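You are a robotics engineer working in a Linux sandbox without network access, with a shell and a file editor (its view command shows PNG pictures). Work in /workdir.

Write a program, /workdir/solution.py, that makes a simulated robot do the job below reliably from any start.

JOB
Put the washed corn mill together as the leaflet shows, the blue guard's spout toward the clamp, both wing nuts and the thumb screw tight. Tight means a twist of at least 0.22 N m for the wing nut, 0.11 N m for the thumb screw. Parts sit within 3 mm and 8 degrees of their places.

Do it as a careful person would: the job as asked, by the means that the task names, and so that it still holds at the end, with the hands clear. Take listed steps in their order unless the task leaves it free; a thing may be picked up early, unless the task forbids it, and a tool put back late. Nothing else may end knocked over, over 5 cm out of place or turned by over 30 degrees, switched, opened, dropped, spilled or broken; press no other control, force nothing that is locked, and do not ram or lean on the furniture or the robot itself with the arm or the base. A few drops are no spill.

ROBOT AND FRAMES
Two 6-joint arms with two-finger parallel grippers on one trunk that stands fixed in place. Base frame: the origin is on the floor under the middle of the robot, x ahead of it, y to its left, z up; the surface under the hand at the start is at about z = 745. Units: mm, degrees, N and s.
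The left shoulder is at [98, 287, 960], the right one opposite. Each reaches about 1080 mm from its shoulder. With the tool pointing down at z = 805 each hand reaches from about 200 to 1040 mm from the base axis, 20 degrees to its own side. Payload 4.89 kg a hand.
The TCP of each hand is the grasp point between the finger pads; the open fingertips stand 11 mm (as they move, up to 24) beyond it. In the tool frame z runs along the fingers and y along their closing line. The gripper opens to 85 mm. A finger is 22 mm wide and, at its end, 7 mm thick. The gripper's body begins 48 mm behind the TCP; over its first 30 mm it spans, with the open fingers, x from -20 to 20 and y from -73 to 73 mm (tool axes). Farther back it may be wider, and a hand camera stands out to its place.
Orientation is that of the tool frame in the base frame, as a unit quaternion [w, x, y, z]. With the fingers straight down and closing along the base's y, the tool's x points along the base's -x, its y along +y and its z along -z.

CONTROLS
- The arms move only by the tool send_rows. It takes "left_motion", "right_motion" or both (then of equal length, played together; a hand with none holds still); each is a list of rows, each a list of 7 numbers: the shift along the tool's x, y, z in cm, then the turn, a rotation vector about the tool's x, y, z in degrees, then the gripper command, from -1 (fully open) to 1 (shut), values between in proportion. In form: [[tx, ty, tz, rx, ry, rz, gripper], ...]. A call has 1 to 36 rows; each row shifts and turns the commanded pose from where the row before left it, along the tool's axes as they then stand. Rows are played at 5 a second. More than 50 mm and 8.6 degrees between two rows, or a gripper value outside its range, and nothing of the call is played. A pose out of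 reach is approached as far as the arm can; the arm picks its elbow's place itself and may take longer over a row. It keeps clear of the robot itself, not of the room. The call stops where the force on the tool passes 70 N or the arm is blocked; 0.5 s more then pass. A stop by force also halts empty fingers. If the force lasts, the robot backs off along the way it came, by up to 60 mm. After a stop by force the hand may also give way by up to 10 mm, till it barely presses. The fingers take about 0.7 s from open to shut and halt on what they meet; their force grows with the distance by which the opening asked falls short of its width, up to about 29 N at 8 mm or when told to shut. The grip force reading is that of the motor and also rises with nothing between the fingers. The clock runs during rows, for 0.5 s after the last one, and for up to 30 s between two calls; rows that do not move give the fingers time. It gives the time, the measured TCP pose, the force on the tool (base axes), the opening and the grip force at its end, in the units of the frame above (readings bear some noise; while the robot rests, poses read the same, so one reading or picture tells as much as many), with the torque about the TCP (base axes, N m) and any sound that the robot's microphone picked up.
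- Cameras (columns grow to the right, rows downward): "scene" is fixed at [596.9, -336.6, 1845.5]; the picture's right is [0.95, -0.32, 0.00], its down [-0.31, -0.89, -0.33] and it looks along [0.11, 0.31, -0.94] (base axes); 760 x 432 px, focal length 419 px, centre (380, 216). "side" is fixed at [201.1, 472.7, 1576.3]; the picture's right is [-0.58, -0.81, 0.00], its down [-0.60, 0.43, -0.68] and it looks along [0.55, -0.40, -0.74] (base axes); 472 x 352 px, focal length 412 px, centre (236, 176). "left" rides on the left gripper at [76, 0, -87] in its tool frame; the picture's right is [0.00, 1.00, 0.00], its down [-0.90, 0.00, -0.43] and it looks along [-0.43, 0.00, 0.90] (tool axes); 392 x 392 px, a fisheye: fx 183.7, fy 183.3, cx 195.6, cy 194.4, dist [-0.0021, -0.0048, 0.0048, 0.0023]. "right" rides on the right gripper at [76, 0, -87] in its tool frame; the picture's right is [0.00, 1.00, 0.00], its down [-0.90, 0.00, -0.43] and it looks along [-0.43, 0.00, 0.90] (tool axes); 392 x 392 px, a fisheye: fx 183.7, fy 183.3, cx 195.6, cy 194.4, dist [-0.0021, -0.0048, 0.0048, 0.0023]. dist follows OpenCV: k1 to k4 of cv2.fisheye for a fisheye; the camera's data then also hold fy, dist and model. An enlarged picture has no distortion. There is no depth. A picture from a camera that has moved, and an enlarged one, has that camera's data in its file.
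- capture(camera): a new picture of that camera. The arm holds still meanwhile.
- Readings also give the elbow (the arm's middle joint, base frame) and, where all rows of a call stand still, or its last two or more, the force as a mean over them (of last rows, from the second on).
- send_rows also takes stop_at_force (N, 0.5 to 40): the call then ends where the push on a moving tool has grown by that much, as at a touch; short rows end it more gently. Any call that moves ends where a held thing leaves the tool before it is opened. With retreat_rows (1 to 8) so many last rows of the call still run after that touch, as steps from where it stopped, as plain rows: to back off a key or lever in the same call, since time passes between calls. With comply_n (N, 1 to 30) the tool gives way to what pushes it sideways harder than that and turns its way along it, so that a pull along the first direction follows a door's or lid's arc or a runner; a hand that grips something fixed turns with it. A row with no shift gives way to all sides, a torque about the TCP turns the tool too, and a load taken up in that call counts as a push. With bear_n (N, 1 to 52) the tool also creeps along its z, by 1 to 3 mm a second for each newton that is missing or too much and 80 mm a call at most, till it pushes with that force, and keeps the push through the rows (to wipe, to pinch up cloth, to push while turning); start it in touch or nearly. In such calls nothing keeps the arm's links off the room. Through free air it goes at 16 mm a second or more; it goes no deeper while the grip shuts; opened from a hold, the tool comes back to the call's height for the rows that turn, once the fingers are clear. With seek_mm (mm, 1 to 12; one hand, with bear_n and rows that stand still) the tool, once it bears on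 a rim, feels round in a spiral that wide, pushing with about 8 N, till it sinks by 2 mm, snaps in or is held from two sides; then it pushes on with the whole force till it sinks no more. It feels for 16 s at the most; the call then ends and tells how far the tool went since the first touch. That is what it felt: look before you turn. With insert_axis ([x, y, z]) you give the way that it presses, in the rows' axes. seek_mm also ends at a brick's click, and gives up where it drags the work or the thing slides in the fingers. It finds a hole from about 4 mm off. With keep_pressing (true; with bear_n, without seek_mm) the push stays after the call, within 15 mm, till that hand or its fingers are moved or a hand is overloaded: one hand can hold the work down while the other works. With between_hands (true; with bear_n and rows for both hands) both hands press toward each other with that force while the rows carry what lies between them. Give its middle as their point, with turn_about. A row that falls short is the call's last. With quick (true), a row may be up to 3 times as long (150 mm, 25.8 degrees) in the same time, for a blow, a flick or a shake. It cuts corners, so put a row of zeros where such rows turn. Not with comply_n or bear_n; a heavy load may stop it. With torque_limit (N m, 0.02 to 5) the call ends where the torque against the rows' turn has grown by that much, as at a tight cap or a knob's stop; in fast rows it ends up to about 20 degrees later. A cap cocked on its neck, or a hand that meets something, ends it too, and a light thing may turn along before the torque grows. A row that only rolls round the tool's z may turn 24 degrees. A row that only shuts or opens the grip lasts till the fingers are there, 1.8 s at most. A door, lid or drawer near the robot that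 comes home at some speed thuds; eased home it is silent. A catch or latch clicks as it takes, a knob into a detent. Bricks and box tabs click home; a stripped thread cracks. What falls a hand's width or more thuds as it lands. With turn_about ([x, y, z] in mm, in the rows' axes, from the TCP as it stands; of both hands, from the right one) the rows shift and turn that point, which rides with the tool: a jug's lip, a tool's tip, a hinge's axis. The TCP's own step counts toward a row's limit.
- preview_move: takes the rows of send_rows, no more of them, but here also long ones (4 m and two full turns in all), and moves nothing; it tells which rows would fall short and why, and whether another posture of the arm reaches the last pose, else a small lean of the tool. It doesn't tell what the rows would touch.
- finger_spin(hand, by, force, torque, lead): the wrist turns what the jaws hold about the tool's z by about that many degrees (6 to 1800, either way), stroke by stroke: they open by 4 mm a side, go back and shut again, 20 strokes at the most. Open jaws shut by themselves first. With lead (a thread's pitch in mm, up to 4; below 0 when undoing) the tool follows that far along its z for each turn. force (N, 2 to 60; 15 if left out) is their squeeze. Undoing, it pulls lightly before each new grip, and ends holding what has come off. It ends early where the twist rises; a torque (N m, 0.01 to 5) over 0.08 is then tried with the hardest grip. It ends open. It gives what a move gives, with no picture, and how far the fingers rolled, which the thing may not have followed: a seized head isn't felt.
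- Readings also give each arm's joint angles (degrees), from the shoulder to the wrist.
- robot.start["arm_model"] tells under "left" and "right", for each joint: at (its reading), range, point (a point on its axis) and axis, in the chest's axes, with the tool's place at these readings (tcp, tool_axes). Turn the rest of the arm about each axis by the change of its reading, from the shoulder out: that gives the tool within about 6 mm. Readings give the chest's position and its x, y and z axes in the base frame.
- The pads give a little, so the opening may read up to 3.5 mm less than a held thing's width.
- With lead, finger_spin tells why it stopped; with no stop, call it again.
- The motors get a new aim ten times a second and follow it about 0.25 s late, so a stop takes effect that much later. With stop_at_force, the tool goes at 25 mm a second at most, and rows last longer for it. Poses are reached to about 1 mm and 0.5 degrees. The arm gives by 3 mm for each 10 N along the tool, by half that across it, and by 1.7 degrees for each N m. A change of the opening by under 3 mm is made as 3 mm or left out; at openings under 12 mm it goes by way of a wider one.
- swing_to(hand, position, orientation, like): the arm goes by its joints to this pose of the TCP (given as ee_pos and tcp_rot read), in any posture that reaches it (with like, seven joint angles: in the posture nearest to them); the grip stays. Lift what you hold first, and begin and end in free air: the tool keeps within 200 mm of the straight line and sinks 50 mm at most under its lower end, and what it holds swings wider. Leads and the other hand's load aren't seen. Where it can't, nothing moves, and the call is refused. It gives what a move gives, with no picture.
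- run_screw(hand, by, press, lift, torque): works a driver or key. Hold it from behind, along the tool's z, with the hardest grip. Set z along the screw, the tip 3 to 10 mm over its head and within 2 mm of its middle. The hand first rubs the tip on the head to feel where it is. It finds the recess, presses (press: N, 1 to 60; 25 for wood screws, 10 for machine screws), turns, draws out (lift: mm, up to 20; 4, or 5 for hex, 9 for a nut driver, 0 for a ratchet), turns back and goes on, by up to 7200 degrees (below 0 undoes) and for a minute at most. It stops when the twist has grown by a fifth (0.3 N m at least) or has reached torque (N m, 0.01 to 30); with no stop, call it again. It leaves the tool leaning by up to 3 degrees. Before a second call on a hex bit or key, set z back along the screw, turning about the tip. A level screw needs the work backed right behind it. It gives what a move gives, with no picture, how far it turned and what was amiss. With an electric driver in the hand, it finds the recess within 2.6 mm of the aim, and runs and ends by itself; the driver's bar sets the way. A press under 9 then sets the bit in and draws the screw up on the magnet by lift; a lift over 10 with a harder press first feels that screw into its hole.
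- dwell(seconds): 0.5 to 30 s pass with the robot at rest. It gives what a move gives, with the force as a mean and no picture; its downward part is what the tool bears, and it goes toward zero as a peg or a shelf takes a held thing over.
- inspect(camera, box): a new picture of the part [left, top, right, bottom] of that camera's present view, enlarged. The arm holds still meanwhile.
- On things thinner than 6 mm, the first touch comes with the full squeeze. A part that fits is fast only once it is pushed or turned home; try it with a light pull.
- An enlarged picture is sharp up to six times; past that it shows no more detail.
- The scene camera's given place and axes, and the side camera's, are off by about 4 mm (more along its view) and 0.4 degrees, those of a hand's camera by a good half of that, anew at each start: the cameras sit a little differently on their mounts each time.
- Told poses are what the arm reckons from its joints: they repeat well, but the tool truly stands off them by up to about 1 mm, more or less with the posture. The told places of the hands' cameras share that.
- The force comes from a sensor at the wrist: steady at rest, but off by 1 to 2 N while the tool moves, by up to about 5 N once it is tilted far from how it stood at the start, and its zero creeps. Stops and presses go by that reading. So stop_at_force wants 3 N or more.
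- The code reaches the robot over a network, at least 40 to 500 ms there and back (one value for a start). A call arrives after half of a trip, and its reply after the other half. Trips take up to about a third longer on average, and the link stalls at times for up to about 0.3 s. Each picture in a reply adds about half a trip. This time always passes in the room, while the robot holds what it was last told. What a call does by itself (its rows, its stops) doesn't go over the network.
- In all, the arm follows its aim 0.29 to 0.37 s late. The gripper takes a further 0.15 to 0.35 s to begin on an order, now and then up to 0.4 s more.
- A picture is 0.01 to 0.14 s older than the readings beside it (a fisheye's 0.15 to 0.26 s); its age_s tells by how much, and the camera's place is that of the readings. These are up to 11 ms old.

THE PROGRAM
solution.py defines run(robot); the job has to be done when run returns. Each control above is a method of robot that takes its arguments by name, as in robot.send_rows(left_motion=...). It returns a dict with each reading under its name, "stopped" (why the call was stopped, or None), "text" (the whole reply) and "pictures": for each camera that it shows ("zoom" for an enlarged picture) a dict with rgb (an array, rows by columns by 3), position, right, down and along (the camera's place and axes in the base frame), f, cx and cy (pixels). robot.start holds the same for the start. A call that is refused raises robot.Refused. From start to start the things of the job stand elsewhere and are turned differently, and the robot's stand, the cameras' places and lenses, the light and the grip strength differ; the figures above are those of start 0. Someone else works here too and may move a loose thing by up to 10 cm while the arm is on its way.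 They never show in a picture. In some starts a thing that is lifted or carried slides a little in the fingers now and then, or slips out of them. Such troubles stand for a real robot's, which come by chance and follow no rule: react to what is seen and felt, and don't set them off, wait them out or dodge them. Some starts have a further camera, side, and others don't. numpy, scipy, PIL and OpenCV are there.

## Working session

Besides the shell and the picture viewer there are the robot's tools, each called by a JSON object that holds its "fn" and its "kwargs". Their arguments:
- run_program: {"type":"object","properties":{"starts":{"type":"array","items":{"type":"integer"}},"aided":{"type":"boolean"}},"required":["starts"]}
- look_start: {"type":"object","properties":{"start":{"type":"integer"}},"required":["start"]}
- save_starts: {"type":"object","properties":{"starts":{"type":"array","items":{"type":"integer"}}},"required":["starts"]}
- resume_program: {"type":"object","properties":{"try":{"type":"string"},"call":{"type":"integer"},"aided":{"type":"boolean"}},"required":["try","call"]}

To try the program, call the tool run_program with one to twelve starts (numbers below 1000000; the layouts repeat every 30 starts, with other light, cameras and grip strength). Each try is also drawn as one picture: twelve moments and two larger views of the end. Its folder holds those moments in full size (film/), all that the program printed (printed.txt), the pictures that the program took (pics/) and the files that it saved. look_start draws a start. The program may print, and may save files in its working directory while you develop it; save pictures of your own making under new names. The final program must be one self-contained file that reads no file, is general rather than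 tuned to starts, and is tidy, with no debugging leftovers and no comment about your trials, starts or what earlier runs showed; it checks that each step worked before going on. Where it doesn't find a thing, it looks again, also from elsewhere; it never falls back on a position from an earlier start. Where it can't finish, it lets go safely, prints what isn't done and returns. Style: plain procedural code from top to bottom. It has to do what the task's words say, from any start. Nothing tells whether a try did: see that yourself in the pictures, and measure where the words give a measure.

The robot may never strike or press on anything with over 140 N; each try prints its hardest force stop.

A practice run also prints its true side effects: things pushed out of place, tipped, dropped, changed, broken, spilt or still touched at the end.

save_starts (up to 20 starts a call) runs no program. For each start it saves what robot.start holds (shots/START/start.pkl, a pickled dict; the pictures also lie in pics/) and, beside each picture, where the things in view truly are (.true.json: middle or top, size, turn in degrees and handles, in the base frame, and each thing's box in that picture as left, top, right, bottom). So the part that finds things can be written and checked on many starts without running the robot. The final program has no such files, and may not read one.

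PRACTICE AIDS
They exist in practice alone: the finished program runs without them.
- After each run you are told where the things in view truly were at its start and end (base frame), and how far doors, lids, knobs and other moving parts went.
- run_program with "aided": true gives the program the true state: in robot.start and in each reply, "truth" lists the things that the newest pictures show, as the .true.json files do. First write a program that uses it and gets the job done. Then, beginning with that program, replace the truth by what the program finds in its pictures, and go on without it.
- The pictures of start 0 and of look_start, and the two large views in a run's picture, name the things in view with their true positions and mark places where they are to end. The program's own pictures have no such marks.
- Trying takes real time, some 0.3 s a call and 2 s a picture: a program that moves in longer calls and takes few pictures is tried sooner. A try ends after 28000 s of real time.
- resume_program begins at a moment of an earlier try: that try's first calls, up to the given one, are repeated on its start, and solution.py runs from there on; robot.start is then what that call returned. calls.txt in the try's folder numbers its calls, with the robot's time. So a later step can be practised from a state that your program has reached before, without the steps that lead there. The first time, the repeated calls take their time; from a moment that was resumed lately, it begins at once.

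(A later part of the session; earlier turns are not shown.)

View /workdir/tmp/a.png

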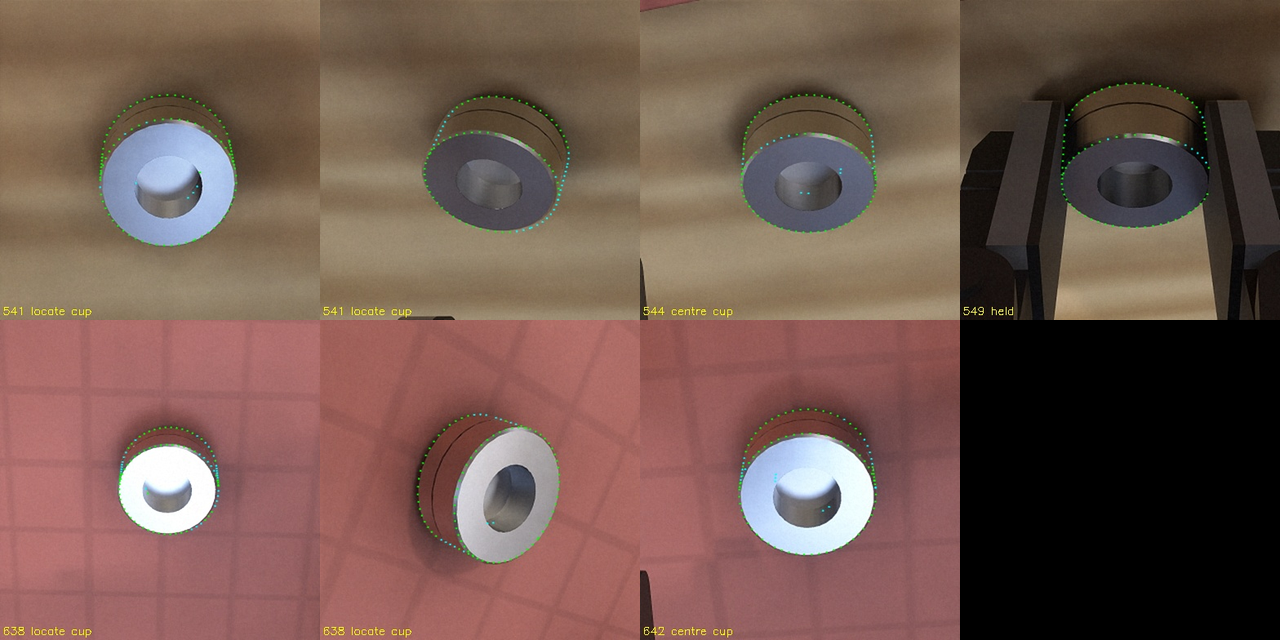

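```bash
cd /workdir; cat src/30_fit*; cat src/50_look*
```

```text
# ---------------------------------------------------------------- fitting models to pictures


def camera_of(view):
    """Pose of a picture's camera, with the mount's measured correction."""
    return view["told"] @ STATE["mount"][view["camera"]]


def edge_distances(tone):
    """For eight directions across an edge: each pixel's distance (in quarters) to the nearest such edge."""
    gx, gy = (cv2.Sobel(tone, cv2.CV_32F, *order) for order in ((1, 0), (0, 1)))
    edges = cv2.Canny((gx * 250).astype(np.int16), (gy * 250).astype(np.int16), 50, 90, L2gradient=True) > 0
    across = np.degrees(np.arctan2(2 * (gx * gy).sum(-1), (gx * gx - gy * gy).sum(-1))) / 2
    layers = [1 - np.uint8(edges & (abs(wrap(across - a, 180)) < 20)) for a in np.arange(8) * 22.5]
    return np.dstack([np.uint8(cv2.distanceTransform(layer, cv2.DIST_L2, 3).clip(0, 63) * 4) for layer in layers])


def make_view(picture, camera):
    """A picture with its camera's data, made ready for finding edges."""
    rot = np.array([picture["right"], picture["down"], picture["along"]], float).T
    told = pose(picture["position"], Rotation.from_matrix(rot).as_matrix())
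    tone = cv2.GaussianBlur(np.log(picture["rgb"].astype(np.float32) + 25), (0, 0), 0.8)
    return dict(camera=camera, told=told, f=picture["f"], c=np.array([picture["cx"], picture["cy"]]) - 0.5,
                rgb=picture["rgb"], tone=tone, distances=edge_distances(tone), cover=np.zeros((0, 3)), fingers=None)


def project(view, points):
    """The pixels at which points show in a picture."""
    back, points = inv(camera_of(view)), np.asarray(points, float)
    local = back[:3, :3] @ points.reshape(-1, 3).T + back[:3, 3:]
    pixels = local[:2] * (view["f"] / np.maximum(local[2], 1)) + view["c"][:, None]
    return np.moveaxis(pixels.reshape(2, *points.shape[:-1]), 0, -1)


def scale_of(view, point):
    """Pixels to the millimetre at a point."""
    return view["f"] / np.linalg.norm(point - camera_of(view)[:3, 3])


def in_picture(view, pixels, margin=3):
    rows, columns = (np.array(view["rgb"].shape[:2]) - 1) / 2
    return (abs(pixels[..., 0] - columns) < columns - margin) & (abs(pixels[..., 1] - rows) < rows - margin)


def values_at(image, pixels, *layer):
    """What an image holds at some pixels."""
    column, row = (np.clip(pixels[..., k] + 0.5, 0, image.shape[1 - k] - 1).astype(int) for k in (0, 1))
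    return image[(row, column, *layer)]


def unhidden(points, blockers, eye, target, cell):
    """Which points the eye sees past the blockers (surface points less than a cell apart)."""
    frame = inv(pose(eye) @ swing(Z, target - eye))
    scale = np.linalg.norm(target - eye) / cell
    p, b = carry(frame, points), carry(frame, blockers)
    b = b[b[:, 2] > 5]
    spot = p[:, :2] / p[:, 2:] * scale
    low = spot.min(0) - 2
    spot = (spot - low).astype(int)
    cells = np.floor(b[:, :2] / b[:, 2:] * scale - low).astype(int)
    depth = np.full(np.minimum(spot.max(0) + 3, 1500), 1e6, np.float32)
    inside = np.all((cells >= 0) & (cells < depth.shape), 1)
    np.minimum.at(depth, tuple(cells[inside].T), b[inside, 2].astype(np.float32))
    depth = cv2.dilate(depth, np.ones((3, 3)))
    return p[:, 2] < depth[tuple(np.minimum(spot, np.array(depth.shape) - 1).T)] + 1.2 * cell


def past_fingers(points, eye, tool, width):
    """Which points the eye sees past the fingers and palm of a hand."""
    half = hand_boxes(width)[:5]
    low = np.concatenate([half[:, 0:6:2], half[:, [0, 3, 4]] * [1, -1, 1]])
    high = np.concatenate([half[:, 1:6:2], half[:, [1, 2, 5]] * [1, -1, 1]])
    start = carry(inv(tool), eye)
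    ray = (carry(inv(tool), points) - start)[:, None] + 1e-9
    a, b = (low - start) / ray, (high - start) / ray
    enter, leave = np.minimum(a, b).max(-1), np.maximum(a, b).min(-1)
    return ~np.any((enter < leave) & (enter < 1) & (leave > 0), 1)


def outline(model, eye):
    """Indices of the model's edge points that an eye at this place in its frame sees."""
    ray = eye - model["at"]
    front1, front2 = (np.einsum("ij,ij->i", ray, model[n]) > 0 for n in ("n1", "n2"))
    k = np.flatnonzero(np.where(model["sharp"], front1 | front2, front1 != front2))
    k = k[np.abs(np.sum(unit(ray[k]) * model["along"][k], 1)) < 0.94]
    return k[unhidden(model["at"][k], model["skin"], eye, model["middle"], model["step"])]


def seen_edges(model, T, view):
    """The part's edge points that fall in a picture and that nothing known covers."""
    eye = camera_of(view)[:3, 3]
    k = outline(model, carry(inv(T), eye))
    k = k[in_picture(view, project(view, carry(T, model["at"][k])))]
    if len(k) and view["fingers"]:
        k = k[past_fingers(carry(T, model["at"][k]), eye, *view["fingers"])]
    if len(k) and len(view["cover"]):
        k = k[unhidden(carry(T, model["at"][k]), view["cover"], eye, carry(T, model["middle"]), 2.0)]
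    return k


def edge_offsets(model, T, view, k, reach):
    """For each edge point: how far (mm) the best picture edge lies to its side, and how clear it is."""
    points = carry(T, model["at"][k])
    ray = points - camera_of(view)[:3, 3]
    along = model["along"][k] @ T[:3, :3].T
    side = unit(np.cross(along, ray))
    pixel = project(view, points)
    tangent = unit(project(view, points + 0.1 * along) - pixel)
    normal = tangent[:, ::-1] * [-1, 1]
    gain = np.sum((project(view, points + 0.1 * side) - pixel) * normal, 1) / 0.1
    n = int(np.clip(2 * reach * np.median(np.abs(gain)), 3, 40)) + 2
    steps = np.arange(-n, n + 1)
    grid = pixel[:, None] + steps[:, None] * normal[:, None]
    lines = [cv2.remap(view["tone"], (grid + d * tangent[:, None]).astype(np.float32), None,
                       cv2.INTER_LINEAR, borderMode=cv2.BORDER_REPLICATE) for d in (-2.5, 0, 2.5)]
    line = sum(lines) / 3
    slope = np.linalg.norm(line[:, 2:] - line[:, :-2], axis=-1)
    slant = np.linalg.norm(lines[2] - lines[0], axis=-1)[:, 2:-2] * 0.4
    before, here, after = slope[:, :-2], slope[:, 1:-1], slope[:, 2:]
    clear = np.clip((here - 1.5 * slant - 0.03) / 0.09, 0, 1) * ((here >= before) & (here > after))
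    exact = steps[2:-2] + np.clip(0.5 * (before - after) / np.minimum(before - 2 * here + after, -1e-6), -1, 1)
    offset = exact / gain[:, None]
    spread = np.maximum(reach, 1.0 / np.abs(gain))[:, None]
    merit = clear * np.exp(-0.5 * (offset / spread) ** 2)
    best = np.arange(len(k)), np.argmax(merit * (1 + np.minimum(here, 0.5)), 1)
    return points, side, offset[best], merit[best]


def agreement(model, T, views, reach=0.3):
    """Length (mm) of the part's edges that the pictures confirm, and its share of those in view."""
    found = total = 0
    for view in views:
        k = seen_edges(model, T, view)
        if len(k):
            found += edge_offsets(model, T, view, k, reach)[3].sum()
            total += len(k)
    return found * 1.2 * model["step"], found / max(total, 1)


def robust_step(J, gap, weight, reach):
    """Weighted least squares that pays little heed to gaps which don't fit the rest."""
    w = weight
    for _ in range(4):
        move = np.linalg.solve(J.T @ (J * w[:, None]) + 0.05 * np.eye(J.shape[1]), J.T @ (w * gap))
        w = weight / (1 + ((gap - J @ move) / (0.5 * reach)) ** 2)
    return move


def refine(model, T, views, reaches=(2, 1.4, 1, 0.7, 0.5, 0.4, 0.3), free=np.eye(6)):
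    """Moves a part till its edges lie on those of the pictures.

    free: columns are the allowed motions (shift, then turn about its middle) in base axes."""
    for round_, reach in enumerate(reaches):
        if round_ % 3 == 0:
            seen = [seen_edges(model, T, view) for view in views]
        middle = carry(T, model["middle"])
        rows, gaps, weights = [np.zeros((0, 6))], [[]], [[]]
        for view, k in zip(views, seen):
            if len(k):
                points, side, offset, merit = edge_offsets(model, T, view, k, reach)
                rows.append(np.c_[side, np.cross(points - middle, side) / model["radius"]])
                gaps.append(offset)
                weights.append(merit ** 0.5)
        move = free @ robust_step(np.concatenate(rows) @ free, np.concatenate(gaps), np.concatenate(weights), reach)
        T = pose(move[:3]) @ about(middle, spin(move[3:] / model["radius"])) @ T
    return T


def closeness(model, k, T, pixels, view, spread):
    """How near (0 to 1) the edge points k come to a picture's edges; pixels has them at poses much like T."""
    at, along = model["at"][k], model["along"][k]
    scale = scale_of(view, carry(T, model["middle"]))
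    way = np.round(heading(project(view, carry(T, at + along)) - project(view, carry(T, at))) / 22.5 + 4).astype(int)
    gaps = values_at(view["distances"], pixels, way % 8) / (4 * spread * scale)
    return np.where(in_picture(view, pixels), np.exp(-gaps), 0.3).mean(-1)


def jiggle(model, T, views, size):
    """Draws a pose that is about size mm off toward the pictures' edges, by random trials that close in."""
    chance = np.random.default_rng(0)
    for spread in np.geomspace(size, 0.9, 7):
        moves = chance.normal(size=(250, 6)) * spread * np.repeat([0.6, 1 / model["radius"]], 3)
        poses, scores = T @ about_middle(model, moves), np.zeros(len(moves))
        for view in views:
            k = seen_edges(model, T, view)
            k = k[::len(k) // 80 + 1]
            if len(k):
                scores += closeness(model, k, T, project(view, carry(poses, model["at"][k])), view, spread)
        T = T @ about_middle(model, moves[np.argsort(-scores)[:8]].mean(0))
    return T


def about_middle(model, moves):
    """Poses for small moves (shift, rotation vector) about a model's middle."""
    return about(model["middle"], pose(moves[..., :3]) @ spin(moves[..., 3:]))
# ---------------------------------------------------------------- looking

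FLAT, SLIDING = np.eye(6)[:, [0, 1, 2, 5]], np.eye(6)[:, [0, 1, 5]]
CLOSING_IN = (3, 2, 1.4, 1, 0.7, 0.5, 0.4, 0.3)
SEEN = 0.3  # the share of a thing's edges that a picture has to confirm


def named(name):
    return next(thing for thing in STATE["things"] if thing["name"] == name)


def middle_of(thing):
    return carry(thing["pose"], thing["model"]["middle"])


def pieces_of(thing):
    """The known things that make up a thing, or that it is a patch of."""
    return thing.get("pieces", [thing])


def tilt_of(T):
    """The angle between a pose's z axis and the vertical."""
    return angle(T[..., :3, 2], Z)


def picture(hand, point, size):
    """An enlarged picture, size mm across, of a place from where the hand is."""
    tool, lens, load = tool_of(hand), STATE["fisheye"][hand], held_by(hand)
    ray = carry(inv(tool @ STATE["lens"][hand]), point)
    half = np.clip(np.arctan2(size / 2, np.linalg.norm(ray)) * lens["f"], 32, 130)
    middle = unit(ray[:2]) * np.radians(angle(ray, Z)) * lens["f"] + (lens["cx"], lens["cy"])
    middle = np.clip(middle, half, np.array(lens["rgb"].shape[1::-1]) - half - 1)
    reply = STATE["robot"].inspect(camera=hand, box=[int(v) for v in (*(middle - half), *(middle + half))])
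    shot = dict(reply["pictures"]["zoom"], position=(tool @ STATE["lens"][hand])[:3, 3])
    return dict(make_view(shot, hand), load=load, fingers=(tool, opening_of(hand)),
                carried=np.zeros((0, 3)) if load is None else placed(load, "hull"))


def covered(views, thing):
    """The views, with all else that is known to stand near the thing as cover."""
    others = [t for t in STATE["things"] if t["pose"] is not None and not t["hand"]
              and not any(t is piece for piece in pieces_of(thing))]
    near = [placed(t, "hull") for t in others if np.linalg.norm(middle_of(t) - middle_of(thing))
            < t["model"]["radius"] + thing["model"]["radius"] + 120]
    return [dict(v, cover=np.concatenate([*near, v["carried"][:0 if v["load"] is thing else None]]))
            for v in views]


def aimed(hand, eye, target, roll=0.0, aside=-0.2):
    """Tool pose that puts the camera at eye, with the target well beside the fingers."""
    T = turn(Z, heading(target - shoulder(hand)) + roll) @ DOWN
    T = swing(carry(T, unit(Z + aside * X)), target - eye) @ T
    return pose(eye - carry(T, STATE["lens"][hand][:3, 3])) @ T


def viewpoints(hand, thing, count, facing=None, rolls=(0,)):
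    """Tool poses that show a thing well from different sides; the tool keeps its facing where it can."""
    middle, lens = middle_of(thing), STATE["lens"][hand]
    sides = [turn(Z, a)[:3, :3] @ turn(Y, s)[:3, 2] for s, step in ((8, 120), (25, 45), (42, 30), (56, 30))
             for a in range(0, 360, step)]
    eyes = [middle + (140 + 1.5 * thing["model"]["radius"] + more) * side for side in sides for more in (0, 70)]
    poses = [aimed(hand, eye, middle, roll, aside) for eye in eyes for roll in rolls for aside in (-0.2, 0.2)]
    if facing is not None:
        poses += [pose(eye - facing[:3, :3] @ lens[:3, 3], facing[:3, :3]) for eye in eyes]
    points, others, marks = obstacles(), obstacles(pieces_of(thing)), placed(thing, "rough")
    others = others[np.linalg.norm(others - middle, axis=1) < 300]
    options = []
    for T in poses:
        eye = (T @ lens)[:3, 3]
        off_axis = angle(middle - eye, (T @ lens)[:3, 2])
        if off_axis < 38 and slack(hand, T) > 2 and room(hand, T, points) > 14:
            seen = (unhidden(marks, others, eye, middle, 7.0)
                    & past_fingers(marks, eye, T, opening_of(hand)))
            cost = np.linalg.norm(eye - middle) / 700 + (off_axis / 70) ** 2 + (angle(eye - middle, Z) / 100) ** 3
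            options.append((T, unit(eye - middle), 1.5 * seen.mean() - cost))
    chosen, last = [], tool_of(hand) if facing is None else facing

    def worth(option):
        T, side, merit = option
        apart = min([angle(side, other) for _, other, _ in chosen] + [55]) / 55
        rolled = min([angle(T[:3, 1], other[:3, 1]) for other, _, _ in chosen] + [90]) / 90
        turning = np.linalg.norm(rotvec(inv(last) @ T))
        return merit + 0.7 * apart + (0.7 * rolled if len(rolls) > 1 else -0.2 * turning)

    while options and len(chosen) < count:
        chosen.append(max(options, key=worth))
        T, side, _ = chosen[-1]
        options = [o for o in options if angle(o[1], side) > 22 or angle(o[0][:3, 1], T[:3, 1]) > 45]
    return [T for T, _, _ in chosen]


def look_at(hand, thing, count=2, facing=None, rolls=(0,), spare=30):
    """Pictures of a thing from several sides."""
    open_if_empty(hand)
    spots, views = viewpoints(hand, thing, count, facing, rolls), []
    while spots:
        here = joints(hand, tool_of(hand))
        T = spots.pop(int(np.argmin([np.abs(joints(hand, T) - here).max() for T in spots])))
        if travel(hand, T):
            views.append(picture(hand, middle_of(thing), 2 * thing["model"]["radius"] + spare))
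    return views


def patch(thing, point, radius):
    """What lies of a thing within a radius of a point in its frame."""
    model = thing["model"]

    def within(key, reach):
        return np.linalg.norm(model[key] - point, axis=1) < reach

    edges = {key: model[key][within("at", radius)] for key in ("at", "along", "n1", "n2", "sharp")}
    return dict(thing, pieces=[thing], model=dict(
        model, **edges, middle=np.array(point, float), radius=radius,
        skin=model["skin"][within("skin", radius + 60)], rough=model["rough"][within("rough", radius)]))


def track(thing, views, reaches=CLOSING_IN, off=0):
    """The thing's pose near where it is thought to be, and the share of its edges that confirm it."""
    model, views = thing["model"], covered(views, thing)
    T = refine(model, jiggle(model, thing["pose"], views, off) if off else thing["pose"], views, reaches)
    length, share = agreement(model, T, views, reaches[-1])
    if tilt_of(T) < 15:
        level = refine(model, about(carry(T, model["middle"]), swing(T[:3, 2], Z)) @ T, views, reaches[-4:], FLAT)
        if agreement(model, level, views, reaches[-1])[0] > 0.86 * length:
            T = level
    return T, share


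def twirl(thing, T, views):
    """The pose turned about the thing's own axis to the heading that the pictures bear out best."""
    model, views = thing["model"], covered(views, thing)
    poses = T @ turn(Z, np.arange(0, 360 / thing["fold"], 6))
    return max(poses, key=lambda T: agreement(model, T, views, 1.0)[0])


def centre(hand, thing, turning=False):
    """Corrects a thing's place by one picture from where the hand is; tells whether the thing is there.

    It is moved across the line of sight alone, and level rather than up or down."""
    model, middle = thing["model"], middle_of(thing)
    views = covered([picture(hand, middle, 2 * model["radius"] + 20)], thing)
    sight = middle - camera_of(views[0])[:3, 3]
    level = unit(np.cross(sight + 1e-3 * X, Z))
    free = np.array([[*level, 0, 0, 0], [*unit(np.cross(level, sight) * [1, 1, 0.4]), 0, 0, 0], [0, 0, 0, *Z]])
    T = refine(model, thing["pose"], views, CLOSING_IN, free[:3 if turning else 2].T)
    trace("centre", thing, views, T, agreement(model, T, views)[1])
    if agreement(model, T, views)[1] < 0.8 * SEEN:
        return False
    thing["pose"] = T
    return True


def sight(hand, thing, turning):
    """Centres a thing from a spot close by, where neither the hand nor its load hides it."""
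    start, points, load = STATE["aim"][hand], obstacles(), held_by(hand)
    moves = [(0, 0, 0)] + [(r * np.cos(a), r * np.sin(a), up) for r in (18, 36, 65, 95) for up in (0, 30)
                           for a in np.radians(heading(start[:3, 1]) + np.arange(0, 360, 45))]

    def in_sight(T):
        view = dict(camera=hand, told=T @ STATE["lens"][hand], rgb=np.zeros((400, 400)), f=150, c=np.full(2, 200),
                    fingers=(T, opening_of(hand)), load=load, carried=carry(T @ load["grip"], load["model"]["hull"]))
        return len(seen_edges(thing["model"], thing["pose"], covered([view], thing)[0]))

    needed = min(room(hand, start, points) - 2, 8)
    spots = [T for T in pose(moves) @ start
             if all(slack(hand, P) > -1 and room(hand, P, points) > needed for P in straight(start, T, 18))]
    edges = np.array([in_sight(T) for T in spots])
    worth = edges / edges.max(initial=1) - np.array([np.linalg.norm((T - start)[:3, 3]) for T in spots]) / 180
    for k in np.argsort(-worth)[:2]:
        there = np.allclose(spots[k], start) or play(hand, straight(start, spots[k]) + [spots[k]])
        found = there and centre(hand, thing, turning)
        if not (glide(hand, start) and load["hand"]):
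            break
        if found:
            return True
    return False


def grounded(thing, T, views):
    """The pose, moved along the line of sight till the thing rests on the bench, if it nearly does."""
    model = thing["model"]
    points = carry(T, model["hull"])
    floor = floor_under(points)
    gap = np.min(points[:, 2] - floor) - np.clip(T[2, 2] * model["hull"][:, 2].min(), 0, 1)
    if abs(gap) > 4.5 or np.ptp(floor) > 0:
        return T
    sight = np.sum([unit(points.mean(0) - camera_of(view)[:3, 3]) for view in views], 0)
    T = pose((np.clip(gap, -0.5, 0.5) - gap) * sight / sight[2]) @ T
    return refine(model, T, covered(views, thing), CLOSING_IN[2:], SLIDING)


def sight_pads(hand):
    """Pictures of the finger pads, which show roughly how the hand's camera sits."""
    pads = []
    for width in (34, OPEN):
        set_fingers(hand, width)
        rest(hand)
        for side in (0, 180):
            T = tool_of(hand) @ turn(Z, side) @ shift(0, opening_of(hand) / 2, finger_tip(opening_of(hand)))
            view = dict(picture(hand, carry(T, (0, 3, -14)), 55), fingers=None)
            pads.append((T, view, seen_edges(PAD, T, view)))

    def pads_seen(mount):
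        STATE["mount"][hand] = mount
        return sum(edge_offsets(PAD, T, view, k, 0.5)[3].sum() for T, view, k in pads)

    STATE["mount"][hand] = max((shift(x, y) for x in np.arange(-6, 6.1, 0.75) for y in range(-6, 7)), key=pads_seen)
    STATE["pads"][hand] = [(PAD, T, view, 0) for T, view, _ in pads]


def calibrate(hand, thing):
    """Measures how the hand's camera really sits, from the finger pads and views of a thing; gives its height."""
    views = covered(look_at(hand, thing, 4, rolls=(-100, -50, 0, 50, 100)), thing)
    T = track(thing, views)[0]
    for reach in (1.5, 1.5, 1.2, 1.2, 1, 1, 0.8, 0.8, 0.6, 0.5, 0.4, 0.4):
        rows, gaps, weights, middle = [], [], [], carry(T, thing["model"]["middle"])
        for model, at, view, loose in STATE["pads"][hand] + [(thing["model"], T, view, 1) for view in views]:
            points, side, offset, merit = edge_offsets(model, at, view, seen_edges(model, at, view), reach)
            camera = camera_of(view)
            local = side @ camera[:3, :3]
            rows.append(np.c_[-local, -np.cross(carry(inv(camera), points), local) / 300,
                              loose * side, loose * np.cross(points - middle, side) / 50])
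            gaps.append(offset)
            weights.append(merit ** 0.5 * 200 / max(len(merit), 200))
        move = robust_step(np.concatenate(rows), np.concatenate(gaps), np.concatenate(weights), reach)
        STATE["mount"][hand] = STATE["mount"][hand] @ pose(move[:3]) @ spin(move[3:6] / 300)
        T = pose(move[6:9]) @ about(middle, spin(move[9:] / 50)) @ T
    thing["pose"] = T
    trace("mount", hand, STATE["mount"][hand][:3, 3], np.degrees(rotvec(STATE["mount"][hand])), T[:3, 3],
          np.array([agreement(m, at, [v])[1] for m, at, v, _ in STATE["pads"][hand]]), agreement(thing["model"], T, views)[1])
    return T[2, 3]
```

```bash
cd /workdir; cat tools/off.py; cat tools/x_run.py; cat tools/x_aid.py; ls runs/043_start32 | head -30; ls runs/043_start32/pics | head; ls runs/043_start32/pics | wc -l; df -h . | tail -1
```

```text
# offline: load src + harness with a checkpoint
import glob,pickle,sys
exec('\n\n'.join(open(f).read() for f in sorted(glob.glob('/workdir/src/*.py'))+['/workdir/tools/x_aid.py']))
def put_tool(h,T,opening=None):
    q=Rotation.from_matrix(T[:3,:3]).as_quat();STATE['now'][h+'_ee_pos']=T[:3,3].tolist();STATE['now'][h+'_tcp_rot']=[q[3],*q[:3]];STATE['aim'][h]=T
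    if opening is not None: STATE['now'][h+'_opening']=opening
def load_cp(f):
    S=pickle.load(open(f,'rb'));STATE.clear();STATE.update(S,now={'time':0})
    STATE['things']=[dict(KINDS[t['name']],**t) for t in S['things']]
    STATE['furniture']=[dict(model=m,pose=p,hand=None) for m,p in zip((LEAFLET,TRAY,FIXTURES),S['furn'])]
    for h in HANDS: put_tool(h,STATE['aim'][h],(1-STATE['grip'][h])/2*OPEN)
def carry_on(first):
    try:
        for k in range(first,len(STEPS)):
            if k>first or 'SAVED' not in globals(): checkpoint('%02d'%k)
            do_step(STEPS[k]);print('%6.1f FITTED'%STATE['now']['time'],k,STEPS[k]['part'])
    except (RuntimeError,STATE['robot'].Refused) as e: print('STOPPED',repr(e))
    stand_clear()
def summary():
    for l in LOG: real_print(l)
T0=time.time();real_print=print;LOG=[];FULL=[]
def print(*a):
    l=' '.join(str(x) for x in a);FULL.append(l);open('log.txt','a').write(l+'\n')
    if 'STOPPED' in l and 'torque' not in l and 'twist' not in l or 'MISS' in l: LOG.append(l[:200])
def run(robot):
    import traceback
    try:
        if 'SAVED' in globals():
            restore(robot);first=sum(t['seat'] is not None for t in STATE['things'])
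        else:
            begin(Counted(robot));survey();against_truth();checkpoint('survey');first=0
        carry_on(first)
    except Exception:
        print('STOPPED');LOG.append(traceback.format_exc());print(LOG[-1])
    summary();real_print('fitted',sum(t['seat'] is not None for t in STATE['things']),'picks',[len(t['tried']) for t in STATE['things']],'t',STATE['now']['time'],'calls',STATE['robot'].n,'cpu %.0f wall %.0f in calls'%(time.process_time(),time.time()-T0),{k:round(v) for k,v in SPENT.items()})
# ---- practice harness
import pickle, time
np.set_printoptions(precision=2, suppress=True, linewidth=200)
NAMES={'mill body':'body','auger':'auger','ring burr':'ring burr','hub burr':'hub burr','meal guard':'guard','thrust ring':'thrust ring','mill spring':'spring','thrust cup':'cup','spacer sleeve':'sleeve','mill yoke':'yoke','fibre washer':'washer','wing nut':'wing nut','mill hopper':'hopper'}
def show(T): return '%s yaw %.1f tilt %.1f'%(T[:3,3],heading(T[:3,0]),tilt_of(T))
def rd(h,tag=''):
    r=STATE['now'];print('   %.1f'%r['time'],tag,r[h+'_ee_pos'],'F',r[h+'_ft_force'],'M',r[h+'_wrist_torque'],'open',r[h+'_opening'],'|',(r['stopped'] or '')[:90])
def txt():
    t=' / '.join(l for l in STATE['now']['text'].split('\n') if not l.startswith(('left_','right_','chest','time','left joints allow','right joints allow')))
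    if t: print('      TEXT',t)
def diff(t,T,R=np.eye(3)): return '%s %s'%((carry(T,t['model']['middle'])-middle_of(t))@R,np.degrees(rotvec(T@inv(t['pose']))).round(1)@R)
def trace(tag,*a):
    t='%6.1f %-7s'%(STATE['now']['time'],tag)
    if tag in('locate','centre','check'):
        th,V,T,s=a[:4];print(t,th['name'],show(T) if tag=='locate' else '','off '+show(a[4]) if tag=='check' else 'moved '+diff(th,T),'share %.2f'%s,len(V),'snap',STATE.get('n',0)+1);snap(tag+' '+th['name'],V,[dict(th,pose=T,pieces=pieces_of(th),load=th)])
    elif tag=='mill':
        th,T,l,s=a;print(t,diff(th,T),'%.0f %.2f'%(l,s))
    elif tag=='probe': rd(a[0],'probe %d height %.1f'%a[1:])
    elif tag=='stroke': print(t,a[1],'z %.1f'%tool_of(a[0])[2,3],'open',opening_of(a[0]),np.array(a[2][1:]))
    elif tag=='held':
        th,V,T,S,sh=a;R=tool_of(th['hand'])[:3,:3];print(t,diff(th,T,R),'shown',diff(dict(th,pose=T),S,R),'%.2f'%sh);snap(tag,V,[dict(th,pose=T,pieces=[th])],True)
    elif tag=='slid':
        th,V,B,T,sh,sl=a;R=tool_of(th['hand'])[:3,:3]
        if sl or sh<SEEN or STATE.get('loud'): print(t,diff(dict(th,pose=B),T,R),'%.2f'%sh,sl);snap(tag,V,[dict(th,pose=T,pieces=[th])],True)
    elif tag=='plan':
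        th,p=a;print(t,th['name'],p and '%s pick %s place %s wide %.0f %.0f cost %.1f'%(p['hand'],show(th['pose']@p['hold']),show(p['goal']@p['hold']),p['wide'],p['wide_there'],p['cost']))
    elif tag=='option':
        if len(a[0]['mistakes'])==1: print(t,'tilt %.0f length %.0f share %.2f'%(tilt_of(a[1]),a[2],a[3]))
    elif tag=='furniture': pass
    elif tag=='merit':
        th,T,sc,sh,al=a
        if STATE.get('loud'): print(t,th['name'],show(pose(carry(T,th['model']['middle']),T[:3,:3])),'score %.2f share %.2f aloft %.1f'%(sc,sh,al))
    elif tag in('overview','scanned'):
        pickle.dump(dict(views=[{k:v for k,v in w.items() if k not in('tone','masks','distances')} for w in a[0]],mount=STATE['mount'],bench=STATE['bench'],leaflet=STATE['furniture'][0]['pose'],body=STATE['things'][0]['pose'],truth=STATE['robot'].start.get('truth')),open(tag+'.pkl','wb'))
        print(t,'bench',show(STATE['bench']),'leaflet',show(inv(STATE['bench'])@STATE['furniture'][0]['pose']))
    elif tag=='shut': rd(a[0],'shut off %s want %.1f'%(a[1],a[2]))
    else: print(t,*a)
def begin_aided(robot):
    s=robot.start
    STATE.update(robot=Counted(robot),now=s,mount={h:np.eye(4) for h in HANDS},pads={},parked=set(),things=[],grip={h:-1.0 for h in HANDS},fisheye={h:s['pictures'][h] for h in HANDS})
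    STATE['aim']={h:tool_of(h) for h in HANDS}
    STATE['lens']={h:inv(tool_of(h))@make_view(s['pictures'][h],h)['told'] for h in HANDS}
    for t in s['truth']:
        if t['name'] in NAMES:
            k=KINDS[NAMES[t['name']]];R=turn(Z,t['yaw'])
            if t['name']=='mill hopper':R=turn(X,91)
            if t['name']=='auger' and t['tilt']>45:R=turn(Z,t['yaw']-90)@turn(Y,90)
            STATE['things'].append(dict(k,**{'not at':[]},name=NAMES[t['name']],hand=None,pose=pose(t['centre'])@R@pose(-k['model']['middle'])))
    w=max([t for t in STATE['things'] if t['name']=='washer'],key=lambda t:t['pose'][1,3])
    B=STATE['bench']=pose([w['pose'][0,3]+110,w['pose'][1,3]-270,754])
    STATE['furniture']=[dict(model=m,pose=p,hand=None) for m,p in ((LEAFLET,B@shift(185,-25,-9)),(FIXTURES,B),(TRAY,B))]
def get(name,k=0): return [t for t in STATE['things'] if t['name']==name][k]
def snap(tag,views,things,held=False):
    ims=[]
    for v in views:
        im=v['rgb'].copy()
        for t in things:
            w=v if held else covered([v],t)[0];k=seen_edges(t['model'],t['pose'],w)
            if len(k):
                P,_,_,m=edge_offsets(t['model'],t['pose'],w,k,.3)
                for p,mm in zip(project(w,P)[::2],m[::2]): cv2.circle(im,(int(round(p[0]*16)),int(round(p[1]*16))),9,(0,255,0) if mm>.4 else (0,255,255),-1,cv2.LINE_AA,4)
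        cv2.putText(im,'%.0f '%STATE['now']['time']+tag,(3,385),0,.45,(255,255,0),1);ims.append(im)
    for im in ims:
        STATE['n']=STATE.get('n',0)+1;cv2.imwrite('snap%03d.jpg'%STATE['n'],im[...,::-1])
SPENT={}
class Counted:
    def __init__(s,robot,n=0): s.robot=robot;s.n=n;s.start=robot.start;s.Refused=robot.Refused;s.last=None
    def __getattr__(s,k):
        f=getattr(s.robot,k)
        def call(**a):
            s.n+=1;s.last=k;t0=time.time();r=f(**a);SPENT[k]=SPENT.get(k,0)+time.time()-t0
            if r.get('stopped') and 'stop_at_force' not in a: print('   call',s.n,'STOPPED',r['stopped'][:200])
            return r
        return call
def checkpoint(name):
    R=STATE['robot']
    if R.last=='inspect': rest('left',1)
    S={k:v for k,v in STATE.items() if k not in('robot','now','furniture','things','last','pads')}
    S['things']=[{a:b for a,b in t.items() if a not in KINDS['body']} for t in STATE['things']];S['furn']=[t['pose'] for t in STATE['furniture']];S['calls']=R.n
    S['fisheye']={h:dict(v,rgb=np.zeros(v['rgb'].shape[:2]+(0,))) for h,v in S['fisheye'].items() if h in HANDS}
    pickle.dump(S,open('cp_%s.pkl'%name,'wb'));print('CHECKPOINT',name,'call',R.n,'t',STATE['now']['time'])
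def restore(robot):
    import base64
    S=pickle.loads(base64.b64decode(SAVED));STATE.update(S,robot=Counted(robot,S['calls']),now=robot.start,n=0)
    STATE['things']=[dict(KINDS[t['name']],**t) for t in S['things']]
    STATE['furniture']=[dict(model=m,pose=p,hand=None) for m,p in zip((LEAFLET,TRAY,FIXTURES),S['furn'])]
def against_truth():
    out=[]
    for t in STATE['things']:
        e=-1 if t['pose'] is None else min([np.linalg.norm(middle_of(t)-u['centre']) for u in STATE['robot'].start.get('truth',[]) if NAMES.get(u['name'])==t['name']]+[99])
        out.append('%s %s'%(t['name'][:5],'MISS' if e<0 else '%.0f/%.0f'%(e,tilt_of(t['pose']))))
    print(' | '.join(out))
calls.txt
cp_00.pkl
cp_01.pkl
cp_02.pkl
cp_03.pkl
cp_04.pkl
cp_05.pkl
cp_06.pkl
cp_survey.pkl
film
film.png
log.txt
overview.pkl
pics
printed.txt
scanned.pkl
snap001.jpg
snap002.jpg
snap003.jpg
snap004.jpg
snap005.jpg
snap006.jpg
snap007.jpg
snap008.jpg
snap009.jpg
snap010.jpg
snap011.jpg
snap012.jpg
snap013.jpg
snap014.jpg
000_left.json
000_left.png
000_right.json
000_right.png
000_scene.json
000_scene.png
000_side.json
000_side.png
003_zoom.json
003_zoom.png
366
/dev/vda        252G  5.5G   76G   7% /
```

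```bash
cd /workdir; cat src/55_find*; cat src/60_handle*
```

```text
# ---------------------------------------------------------------- searching the bench

TILE, TALLEST = 270, 146
FOUND = 0.65  # what the scores of a search and of a fit have to add up to
TILES = [(x, y) for k, y in enumerate((385, 195, 5, -185, -365)) for x in (-125, 25, 175)[::(-1) ** k]]


def grid_of(x0, x1, y0, y1, step):
    """Points a step apart on a rectangle at z = 0."""
    return np.mgrid[x0:x1:step, y0:y1:step, 0:1].reshape(3, -1).T


def scan(point, skew=0):
    """Two pictures of the bench round a point, from different sides."""
    hand, points, views = nearer_hand(point), obstacles(), []
    open_if_empty(hand)
    for side in sorted((-95, 95), key=lambda y: abs(point[1] + y - tool_of(hand)[1, 3])):
        poses = (aimed(hand, point + (-back - skew * (side > 0), side, up), point)
                 for back in range(30, 400, 40) for up in (330, 390))
        T = next((T for T in poses if slack(hand, T) > 3 and room(hand, T, points) > 16), None)
        if T is not None and travel(hand, T):
            views.append(picture(hand, point, TILE))
    return views


def chroma(view):
    """A picture's colours, in the terms of the palette."""
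    return view["tone"][..., [0, 2]] - view["tone"][..., 1:2]


def mat_colour(views):
    """The mat's colour in some pictures."""
    points = carry(STATE["bench"], grid_of(-140, 140, -420, 420, 10))
    return np.median(np.concatenate([values_at(chroma(v), project(v, points))[in_picture(v, project(v, points))]
                                     for v in views]), 0)


def prepare(view):
    """A picture with a mask for each colour."""
    tints = chroma(view) - STATE["mat colour"].get(view["camera"], 0)
    colours = cdist(tints.reshape(-1, 2), list(PALETTE.values())).argmin(1).reshape(tints.shape[:2])
    masks = {name: colours == k for k, name in enumerate(PALETTE)}
    grey = cv2.cvtColor(view["rgb"], cv2.COLOR_RGB2GRAY)
    odd = np.abs(np.log((grey + 25.0) / (cv2.medianBlur(grey, 41) + 25.0))) > 0.2
    masks["steel"] |= odd & (masks["mat"] | masks["wood"])  # polished metal mirrors what it lies on, or a lamp
    masks["brass"] |= view["rgb"].min(-1) > 225
    return dict(view, masks={**masks, None: np.ones_like(colours, bool)})


def blot_out(thing, views, colours=tuple(PALETTE)):
    """Takes the colours off all that a known thing covers in the pictures."""
    for view in views:
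        pixels, known = project(view, placed(thing, "hull")), np.zeros(view["rgb"].shape[:2], np.uint8)
        known[tuple(pixels[in_picture(view, pixels, 0)].astype(int).T[::-1])] = 1
        for colour in colours:
            view["masks"][colour] &= cv2.morphologyEx(known, cv2.MORPH_CLOSE, np.ones((11, 11))) == 0


def without_known(views, sought):
    """Pictures with masks for the colours of all that is not accounted for."""
    views = [prepare(view) for view in views]
    for thing in STATE["things"] + STATE["furniture"][:2]:
        if thing["pose"] is not None and thing is not sought:
            blot_out(thing, views)
    blot_out(STATE["furniture"][2], views, ["brass", "steel"])  # the wooden stands may pass for metal
    return views


def colourful(model, middles, views, colour):
    """Which places show some of a colour in most of the pictures that take them in."""
    counts, votes = np.zeros((2, len(middles)))
    for view in views:
        pixels = project(view, middles)
        near = in_picture(view, pixels, -0.2 * model["radius"])
        if near.any():
            size = int(2 * model["radius"] * scale_of(view, middles[near].mean(0)))
            blurred = cv2.blur(np.float32(view["masks"][colour]), (size, size))
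            counts += near
            votes += near & (values_at(blurred, pixels) > min(0.07, 1.6 / model["radius"]))
    return votes > 0.6 * counts


def rim_of(model, eye):
    """Some of the edge points that show from about an eye's direction."""
    side = tuple(np.round(5 * unit(eye - model["middle"])))
    if side not in model["rims"]:
        k = outline(model, model["middle"] + unit(np.array(side)) * np.linalg.norm(eye - model["middle"]))
        model["rims"][side] = k[np.linspace(0, len(k) - 1, 70).astype(int)]
    return model["rims"][side]


def sweep(model, attitudes, spots, views, spread, colour=None):
    """How well the pictures bear out a model in each attitude at each spot, from 0 to 1."""
    (edges, fills), counts = np.zeros((2, len(attitudes), len(spots)), np.float32), np.zeros(len(spots), np.float32)
    middles, inner = spots + carry(attitudes[0], model["middle"]), model["hull"][::len(model["hull"]) // 30]
    for view in views:
        near = np.flatnonzero(in_picture(view, project(view, middles), -0.2 * model["radius"]))
        counts[near] += 1
        for i, A in enumerate(attitudes if len(near) else []):
            body = project(view, spots[near, None] + carry(A, inner))
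            fill = np.where(in_picture(view, body), values_at(view["masks"][colour], body), 0.3).mean(1)
            fills[i, near] += fill
            likely = near[fill > 0.28]
            if len(likely):
                T = pose(spots[likely].mean(0)) @ A
                k = rim_of(model, carry(inv(T), camera_of(view)[:3, 3]))
                rim = project(view, spots[likely, None] + carry(A, model["at"][k]))
                edges[i, likely] += closeness(model, k, T, rim, view, spread)
    return edges * np.sqrt(fills) / np.maximum(counts, 2) ** 1.5


def grounds(radius, step):
    """Spots where a thing may lie, and its slope there: level, or leaning on an edge of the mat."""
    bench, local = STATE["bench"], grid_of(-240, 330, -520, 515, step)
    spots = carry(bench, local)
    yield np.c_[spots[:, :2], floor_under(spots)], UPRIGHT
    for out in (X, Y, -X, -Y):
        strip = abs(local @ out - MAT_HALF @ abs(out[:2])) < 0.7 * radius
        edge = np.cross(Z, bench[:3, :3] @ out)
        for span in (0.5, 0.8, 1.5):
            yield spots[strip] - MAT_THICK * Z, spin(edge * np.arctan(MAT_THICK / span / radius))


def guesses(thing, views, spread, count):
    """The likeliest poses of a thing that lies somewhere on the bench."""
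    model, lies = thing["model"], []
    for lie in thing["lies"]:
        span = 360 / thing["fold"] if abs(lie[2, 2]) > 0.99 else 360
        lies += list(turn(Z, np.arange(0, span, np.degrees(2 * spread / model["radius"]))) @ lie)
    lies, scores, poses = np.array(lies), [], []
    for spots, slope in grounds(model["radius"], 1.4 * spread):
        attitudes = pose(rot=(slope @ lies)[:, :3, :3]) @ pose(-model["middle"])
        attitudes[:, 2, 3] += lies[:, 2, 3] - carry(attitudes, model["rough"])[..., 2].min(1) + 1
        spots = spots[colourful(model, spots + carry(attitudes[0], model["middle"]), views, thing["colour"])]
        score = sweep(model, attitudes, spots, views, spread, thing["colour"])
        i, j = np.nonzero(score > max(0.15, 0.6 * score.max(initial=0)))
        scores.append(score[i, j])
        poses.append(pose(spots[j]) @ attitudes[i])
    scores, poses, found = np.concatenate(scores), np.concatenate(poses), []
    middles, axes = carry(poses, model["middle"]), poses[:, :3, 2 if thing["fold"] > 2 else 0]
    for place in thing["not at"]:
        scores[np.linalg.norm(middles - place, axis=1) < 0.5 * model["radius"]] = 0
    least = max(0.15, 0.55 * scores.max(initial=0))
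    while len(found) < count and scores.max(initial=0) > least:
        k = scores.argmax()
        found.append(poses[k])
        same = (angle(axes, axes[k]) < 25) & (angle(poses[:, :3, 2], poses[k, :3, 2]) < 15)
        scores *= np.where(np.linalg.norm(middles - middles[k], axis=1) < 0.7 * model["radius"], 0.94 * ~same, 1)
    return found


def find(thing, views):
    """Looks for a thing in pictures of the bench; tells whether it is there."""
    model, best = thing["model"], (FOUND, None)
    spread = max(1.8, model["radius"] / 14)
    for T in guesses(thing, views, spread, 8):
        some = [v for v in views if in_picture(v, project(v, carry(T, model["middle"])), 10)]
        if len(some) > 1:
            T, share = track(dict(thing, pose=T, pieces=[thing]), some, CLOSING_IN[1:5], 1.3 * spread)
            score = sweep(model, [T], np.zeros((1, 3)), some, 1.8, thing["colour"])[0, 0]
            aloft = carry(inv(STATE["bench"]) @ T, model["hull"])[:, 2].min()
            trace("merit", thing, T, score, share, aloft)
            if -MAT_THICK - 4 - model["radius"] / 6 < aloft < 16:
                best = max(best, (score + share, T), key=lambda option: option[0])
    if best[1] is not None:
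        thing["pose"] = best[1]
        blot_out(thing, views)
    return best[1] is not None


def search(thing):
    """Looks for a thing round where it was last, then all over the bench, then once more from other sides."""
    points = list(carry(STATE["bench"], np.c_[TILES, np.zeros(len(TILES))]))
    if thing["pose"] is not None:
        last = np.r_[middle_of(thing)[:2], STATE["bench"][2, 3]]
        points = [last] + sorted(points, key=lambda point: np.linalg.norm(point - last))
    for skew in (0, 120):
        for point in points:
            if find(thing, without_known(scan(point, skew), thing)):
                return True
    return False


def fit_furniture(model, spots, yaws, views, colour=None):
    """The best level pose of a large thing, among some spots and headings."""
    attitudes = turn(Z, yaws)
    scores = sweep(model, attitudes, spots, [prepare(view) for view in views], 6, colour)
    i, j = np.unravel_index(scores.argmax(), scores.shape)
    trace("furniture", scores.max())
    return refine(model, pose(spots[j]) @ attitudes[i], views, (10, 8, 6, 4, 3, 3, 2), SLIDING)


def furnish(bench, leaflet, unknown):
    """Notes where the bench stands; unknown is how high things may stand on it that are not yet found."""
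    STATE["bench"] = bench
    STATE["furniture"] = [dict(model=model, pose=T, hand=None) for model, T in (
        (LEAFLET, leaflet), (TRAY, bench), (FIXTURES, bench),
        (make_model([box(-200, 220, -450, 480, -MAT_THICK, unknown)], 12), bench))[:4 if unknown else 3]]


def survey():
    """Finds the mat, the leaflet and the parts, and measures how the hands' cameras sit."""
    views = []
    for hand, side in HANDS.items():
        ahead = STATE["bench"][:3, 3] + (100, 60 * side, 0)
        travel(hand, aimed(hand, ahead + (-390, 200 * side, 520), ahead))
        views.append(picture(hand, ahead, 1000))
        sight_pads(hand)
        park(hand)
    views.append(make_view(STATE["robot"].capture(camera="scene")["pictures"]["scene"], "scene"))
    spots = carry(STATE["bench"], grid_of(-300, 300, -450, 450, 8))
    bench = STATE["bench"] = fit_furniture(MAT, spots, np.arange(-24, 25, 1.5), views)
    STATE["mat colour"] = {view["camera"]: mat_colour([view]) for view in views}
    spots = carry(bench @ shift(z=-MAT_THICK), grid_of(120, 380, -300, 300, 8))
    leaflet = fit_furniture(LEAFLET, spots, heading(bench[:3, 0]) + np.arange(-20, 21, 2), views, "steel")
    furnish(bench, leaflet, TALLEST)
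    trace("overview", views)

    views = [view for x, y in TILES for view in scan(carry(bench, (x, y, 0)))]
    STATE["mat colour"] = {hand: mat_colour([v for v in views if v["camera"] == hand]) for hand in HANDS}
    body = named("body")
    views = without_known(views, body)
    if not (find(body, views) or search(body)):
        raise RuntimeError("the body was not found")
    level = np.mean([calibrate(hand, body) for hand in HANDS])
    body["pose"][2, 3] = level
    bench = refine(MAT, shift(z=level - bench[2, 3]) @ bench, views, (6, 4, 3, 2, 1.5, 1), SLIDING)
    furnish(bench, refine(LEAFLET, leaflet, views, (6, 4, 3, 2, 1.5, 1), FLAT), TALLEST)
    trace("scanned", views)
    missed = [thing for thing in STATE["things"][1:] if not find(thing, views)]
    for thing in missed:
        search(thing)
    furnish(bench, STATE["furniture"][0]["pose"], 0)
# ---------------------------------------------------------------- choosing a grasp

BACK_OFF, NUDGE, EASY = 45, 45, 4.5


def level_line(thing):
    """The heading, in a thing's own frame, of the line across its axis that lies level."""
    return heading(np.cross(thing["pose"][2, :3], Z) + 1e-3 * X)


def grasps(thing):
    """Ways to pinch a thing as it lies: tool poses in its frame, the widths there, and costs.

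    Slanting fingers may be slid along so that they pinch with their lower corners."""
    pitches = turn(Y, np.arange(-180, 180, 15))
    holds, widths, costs = [], [], []
    for point, width, depths, headings, slope, cost in thing["pinches"]:
        headings = level_line(thing) + np.arange(0, 180, 15) if headings is ANY_WAY else np.array(headings)
        lines = np.concatenate([pose(point) @ turn(Z, np.r_[headings, headings + 180] - 90) @ turn(X, a)
                                for a in {slope, -slope}])
        for (rank, depth), slide in product(enumerate(depths), (0, 7, -7)):
            some = (lines[:, None] @ pitches @ DOWN @ shift(-slide, 0, depth - finger_tip(width))).reshape(-1, 4, 4)
            tools = thing["pose"] @ some
            some = some[(tilt_of(tools) > 110) & (slide * tools[:, 2, 0] <= -abs(slide) / 5)]
            holds.append(some)
            widths += [width] * len(some)
            costs += [cost + 0.3 * rank + abs(slide) / 7] * len(some)
    holds = np.concatenate(holds)
    behind = -carry(inv(holds), thing["model"]["middle"])[:, 0]  # there the fingers hide it from the camera
    return holds, np.array(widths), costs + np.maximum(behind - 14, 0) / 5


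def posture_cost(hand, T, way):
    """Low for a tool that points down or has its camera on top, and is far from joint limits in and around T."""
    left = np.min([slack(hand, P) for P in (T, pose(way) @ T, T @ shift(z=-BACK_OFF))], 0)
    cost = (180 - tilt_of(T)) / 30 - 0.6 * T[..., 2, 0] + 4 / (np.abs(left) + 3) + np.abs(joints(hand, T)[..., 5]) / 250
    return np.where(left > 0, cost, np.inf)


def finger_room(hand, T, width, others, own, way):
    """Best gap for fingers that pinch at T, and how wide they open; way leads the closed hand off."""
    if headroom(T, width) < (0.5 if len(own) else -0.9):
        return -1, width
    closed = min(clearance(hand, pose(s * way) @ T, width, others) for s in (0, 0.3, 0.6, 1))
    best, points = (-1, width), np.concatenate([others, own])
    for spread in (22, 13, 7):
        wide = min(width + spread, OPEN)
        if best[0] < min(closed, spread / 2):
            gap = min(clearance(hand, T @ shift(z=-back), wide, points) for back in (0, 9, 25, BACK_OFF))
            best = max(best, (min(closed, gap, spread / 2), wide))
    return best


def way_out(thing):
    """The shift that takes a thing off whatever it sits on or in."""
    socket = carry(named("body")["pose"], (45, 0, 55))
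    if thing["name"] == "hopper" and np.linalg.norm(thing["pose"][:3, 3] - socket) < 18:
        return 38 * thing["pose"][:3, 2]
    own, points = placed(thing, "rough"), obstacles(pieces_of(thing))
    near = points[KDTree(own[:, :2]).query(points[:, :2], distance_upper_bound=8)[0] < 8, 2]
    if np.any((near > own[:, 2].min()) & (near < own[:, 2].max())):
        return max(30, near.max() - own[:, 2].min() + 15) * Z
    return np.clip(near[near > own[:, 2].max()].min(initial=np.inf) - own[:, 2].max() - 8, 5, 30) * Z


def plan_move(thing, goals, goal_costs, way, hands=tuple(HANDS), slant=100, fall=0):
    """The best hand, grasp and goal for taking a thing to one of some poses, or None.

    way leads from a goal to where the thing is brought in from; slant limits the tool's lean there;
    fall is how far above the goal it may be let go, where the fingers reach below it."""
    if thing["hand"]:
        hands, holds, widths, costs = [thing["hand"]], inv(thing["grip"])[None], [thing["width"]], 0
    else:
        holds, widths, costs = grasps(thing)
    picks, places, lift = thing["pose"] @ holds, goals @ holds[:, None], way_out(thing)
    for tried in thing["tried"]:
        costs = costs + 1.5 * (np.abs(picks - tried)[:, :3] < [0.15, 0.15, 0.15, 4]).all((1, 2))
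    total = np.full((len(hands), *places.shape[:2]), np.inf)
    for h, hand in enumerate(hands):
        first = np.zeros(1) if thing["hand"] else costs + posture_cost(hand, picks, lift)
        i, j = np.nonzero(np.isfinite(first)[:, None] & (180 - tilt_of(places) < slant))
        rolled = np.abs(joints(hand, places[i, j])[:, 5] - joints(hand, picks)[i, 5])
        total[h, i, j] = first[i] + 1.5 * posture_cost(hand, places[i, j], way) + rolled / 300
    total += goal_costs
    known, clouds, best = {}, {}, None

    def fingers_at(hand, T, width, part, way):
        spot = carry(T, (0, 0, finger_tip(width) - 10))
        key, cell = (hand, width, T.round(1).tobytes()), (spot / 15).round().tobytes()
        if key not in known:
            if cell not in clouds:
                clouds[cell] = obstacles(pieces_of(thing), spot)
            own = carry(part, thing["model"]["hull"])
            own = np.concatenate([own[np.linalg.norm(own - spot, axis=1) < 48], carry(part, thing["model"]["rough"])])
            known[key] = finger_room(hand, T, width, clouds[cell], own[:0] if thing["hand"] else own, way)
        return known[key]

    for h, i, j in zip(*np.unravel_index(np.argsort(total, None), total.shape)):
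        if total[h, i, j] >= (np.inf if best is None else best["cost"] - 0.5):
            break
        gap, wide = (9, OPEN) if thing["hand"] else fingers_at(hands[h], picks[i], widths[i], thing["pose"], lift)
        if gap > 0.4:
            above = shift(z=np.clip(0.6 - headroom(places[i, j], widths[i]), 0, fall))
            gap_there, wide_there = fingers_at(hands[h], above @ places[i, j], widths[i], above @ goals[j], way)
            cost = total[h, i, j] + 3 / (gap + 0.5) + 1 / (max(gap_there, 0) + 1) + above[2, 3]
            if gap_there > (-0.9 if thing["hand"] else 0.2) and (best is None or cost < best["cost"]):
                best = dict(hand=hands[h], hold=holds[i], width=widths[i], wide=wide, goal=goals[j],
                            above=above, wide_there=wide_there, cost=cost)
    return best


def alike(thing, T):
    """All poses in which a thing fits as it does at T."""
    poses = T @ turn(Z, np.arange(thing["fold"]) * 360 / thing["fold"])
    if thing["two_sided"]:
        poses = np.concatenate([poses, poses @ about(thing["model"]["middle"], turn(X, 180))])
    return poses
```

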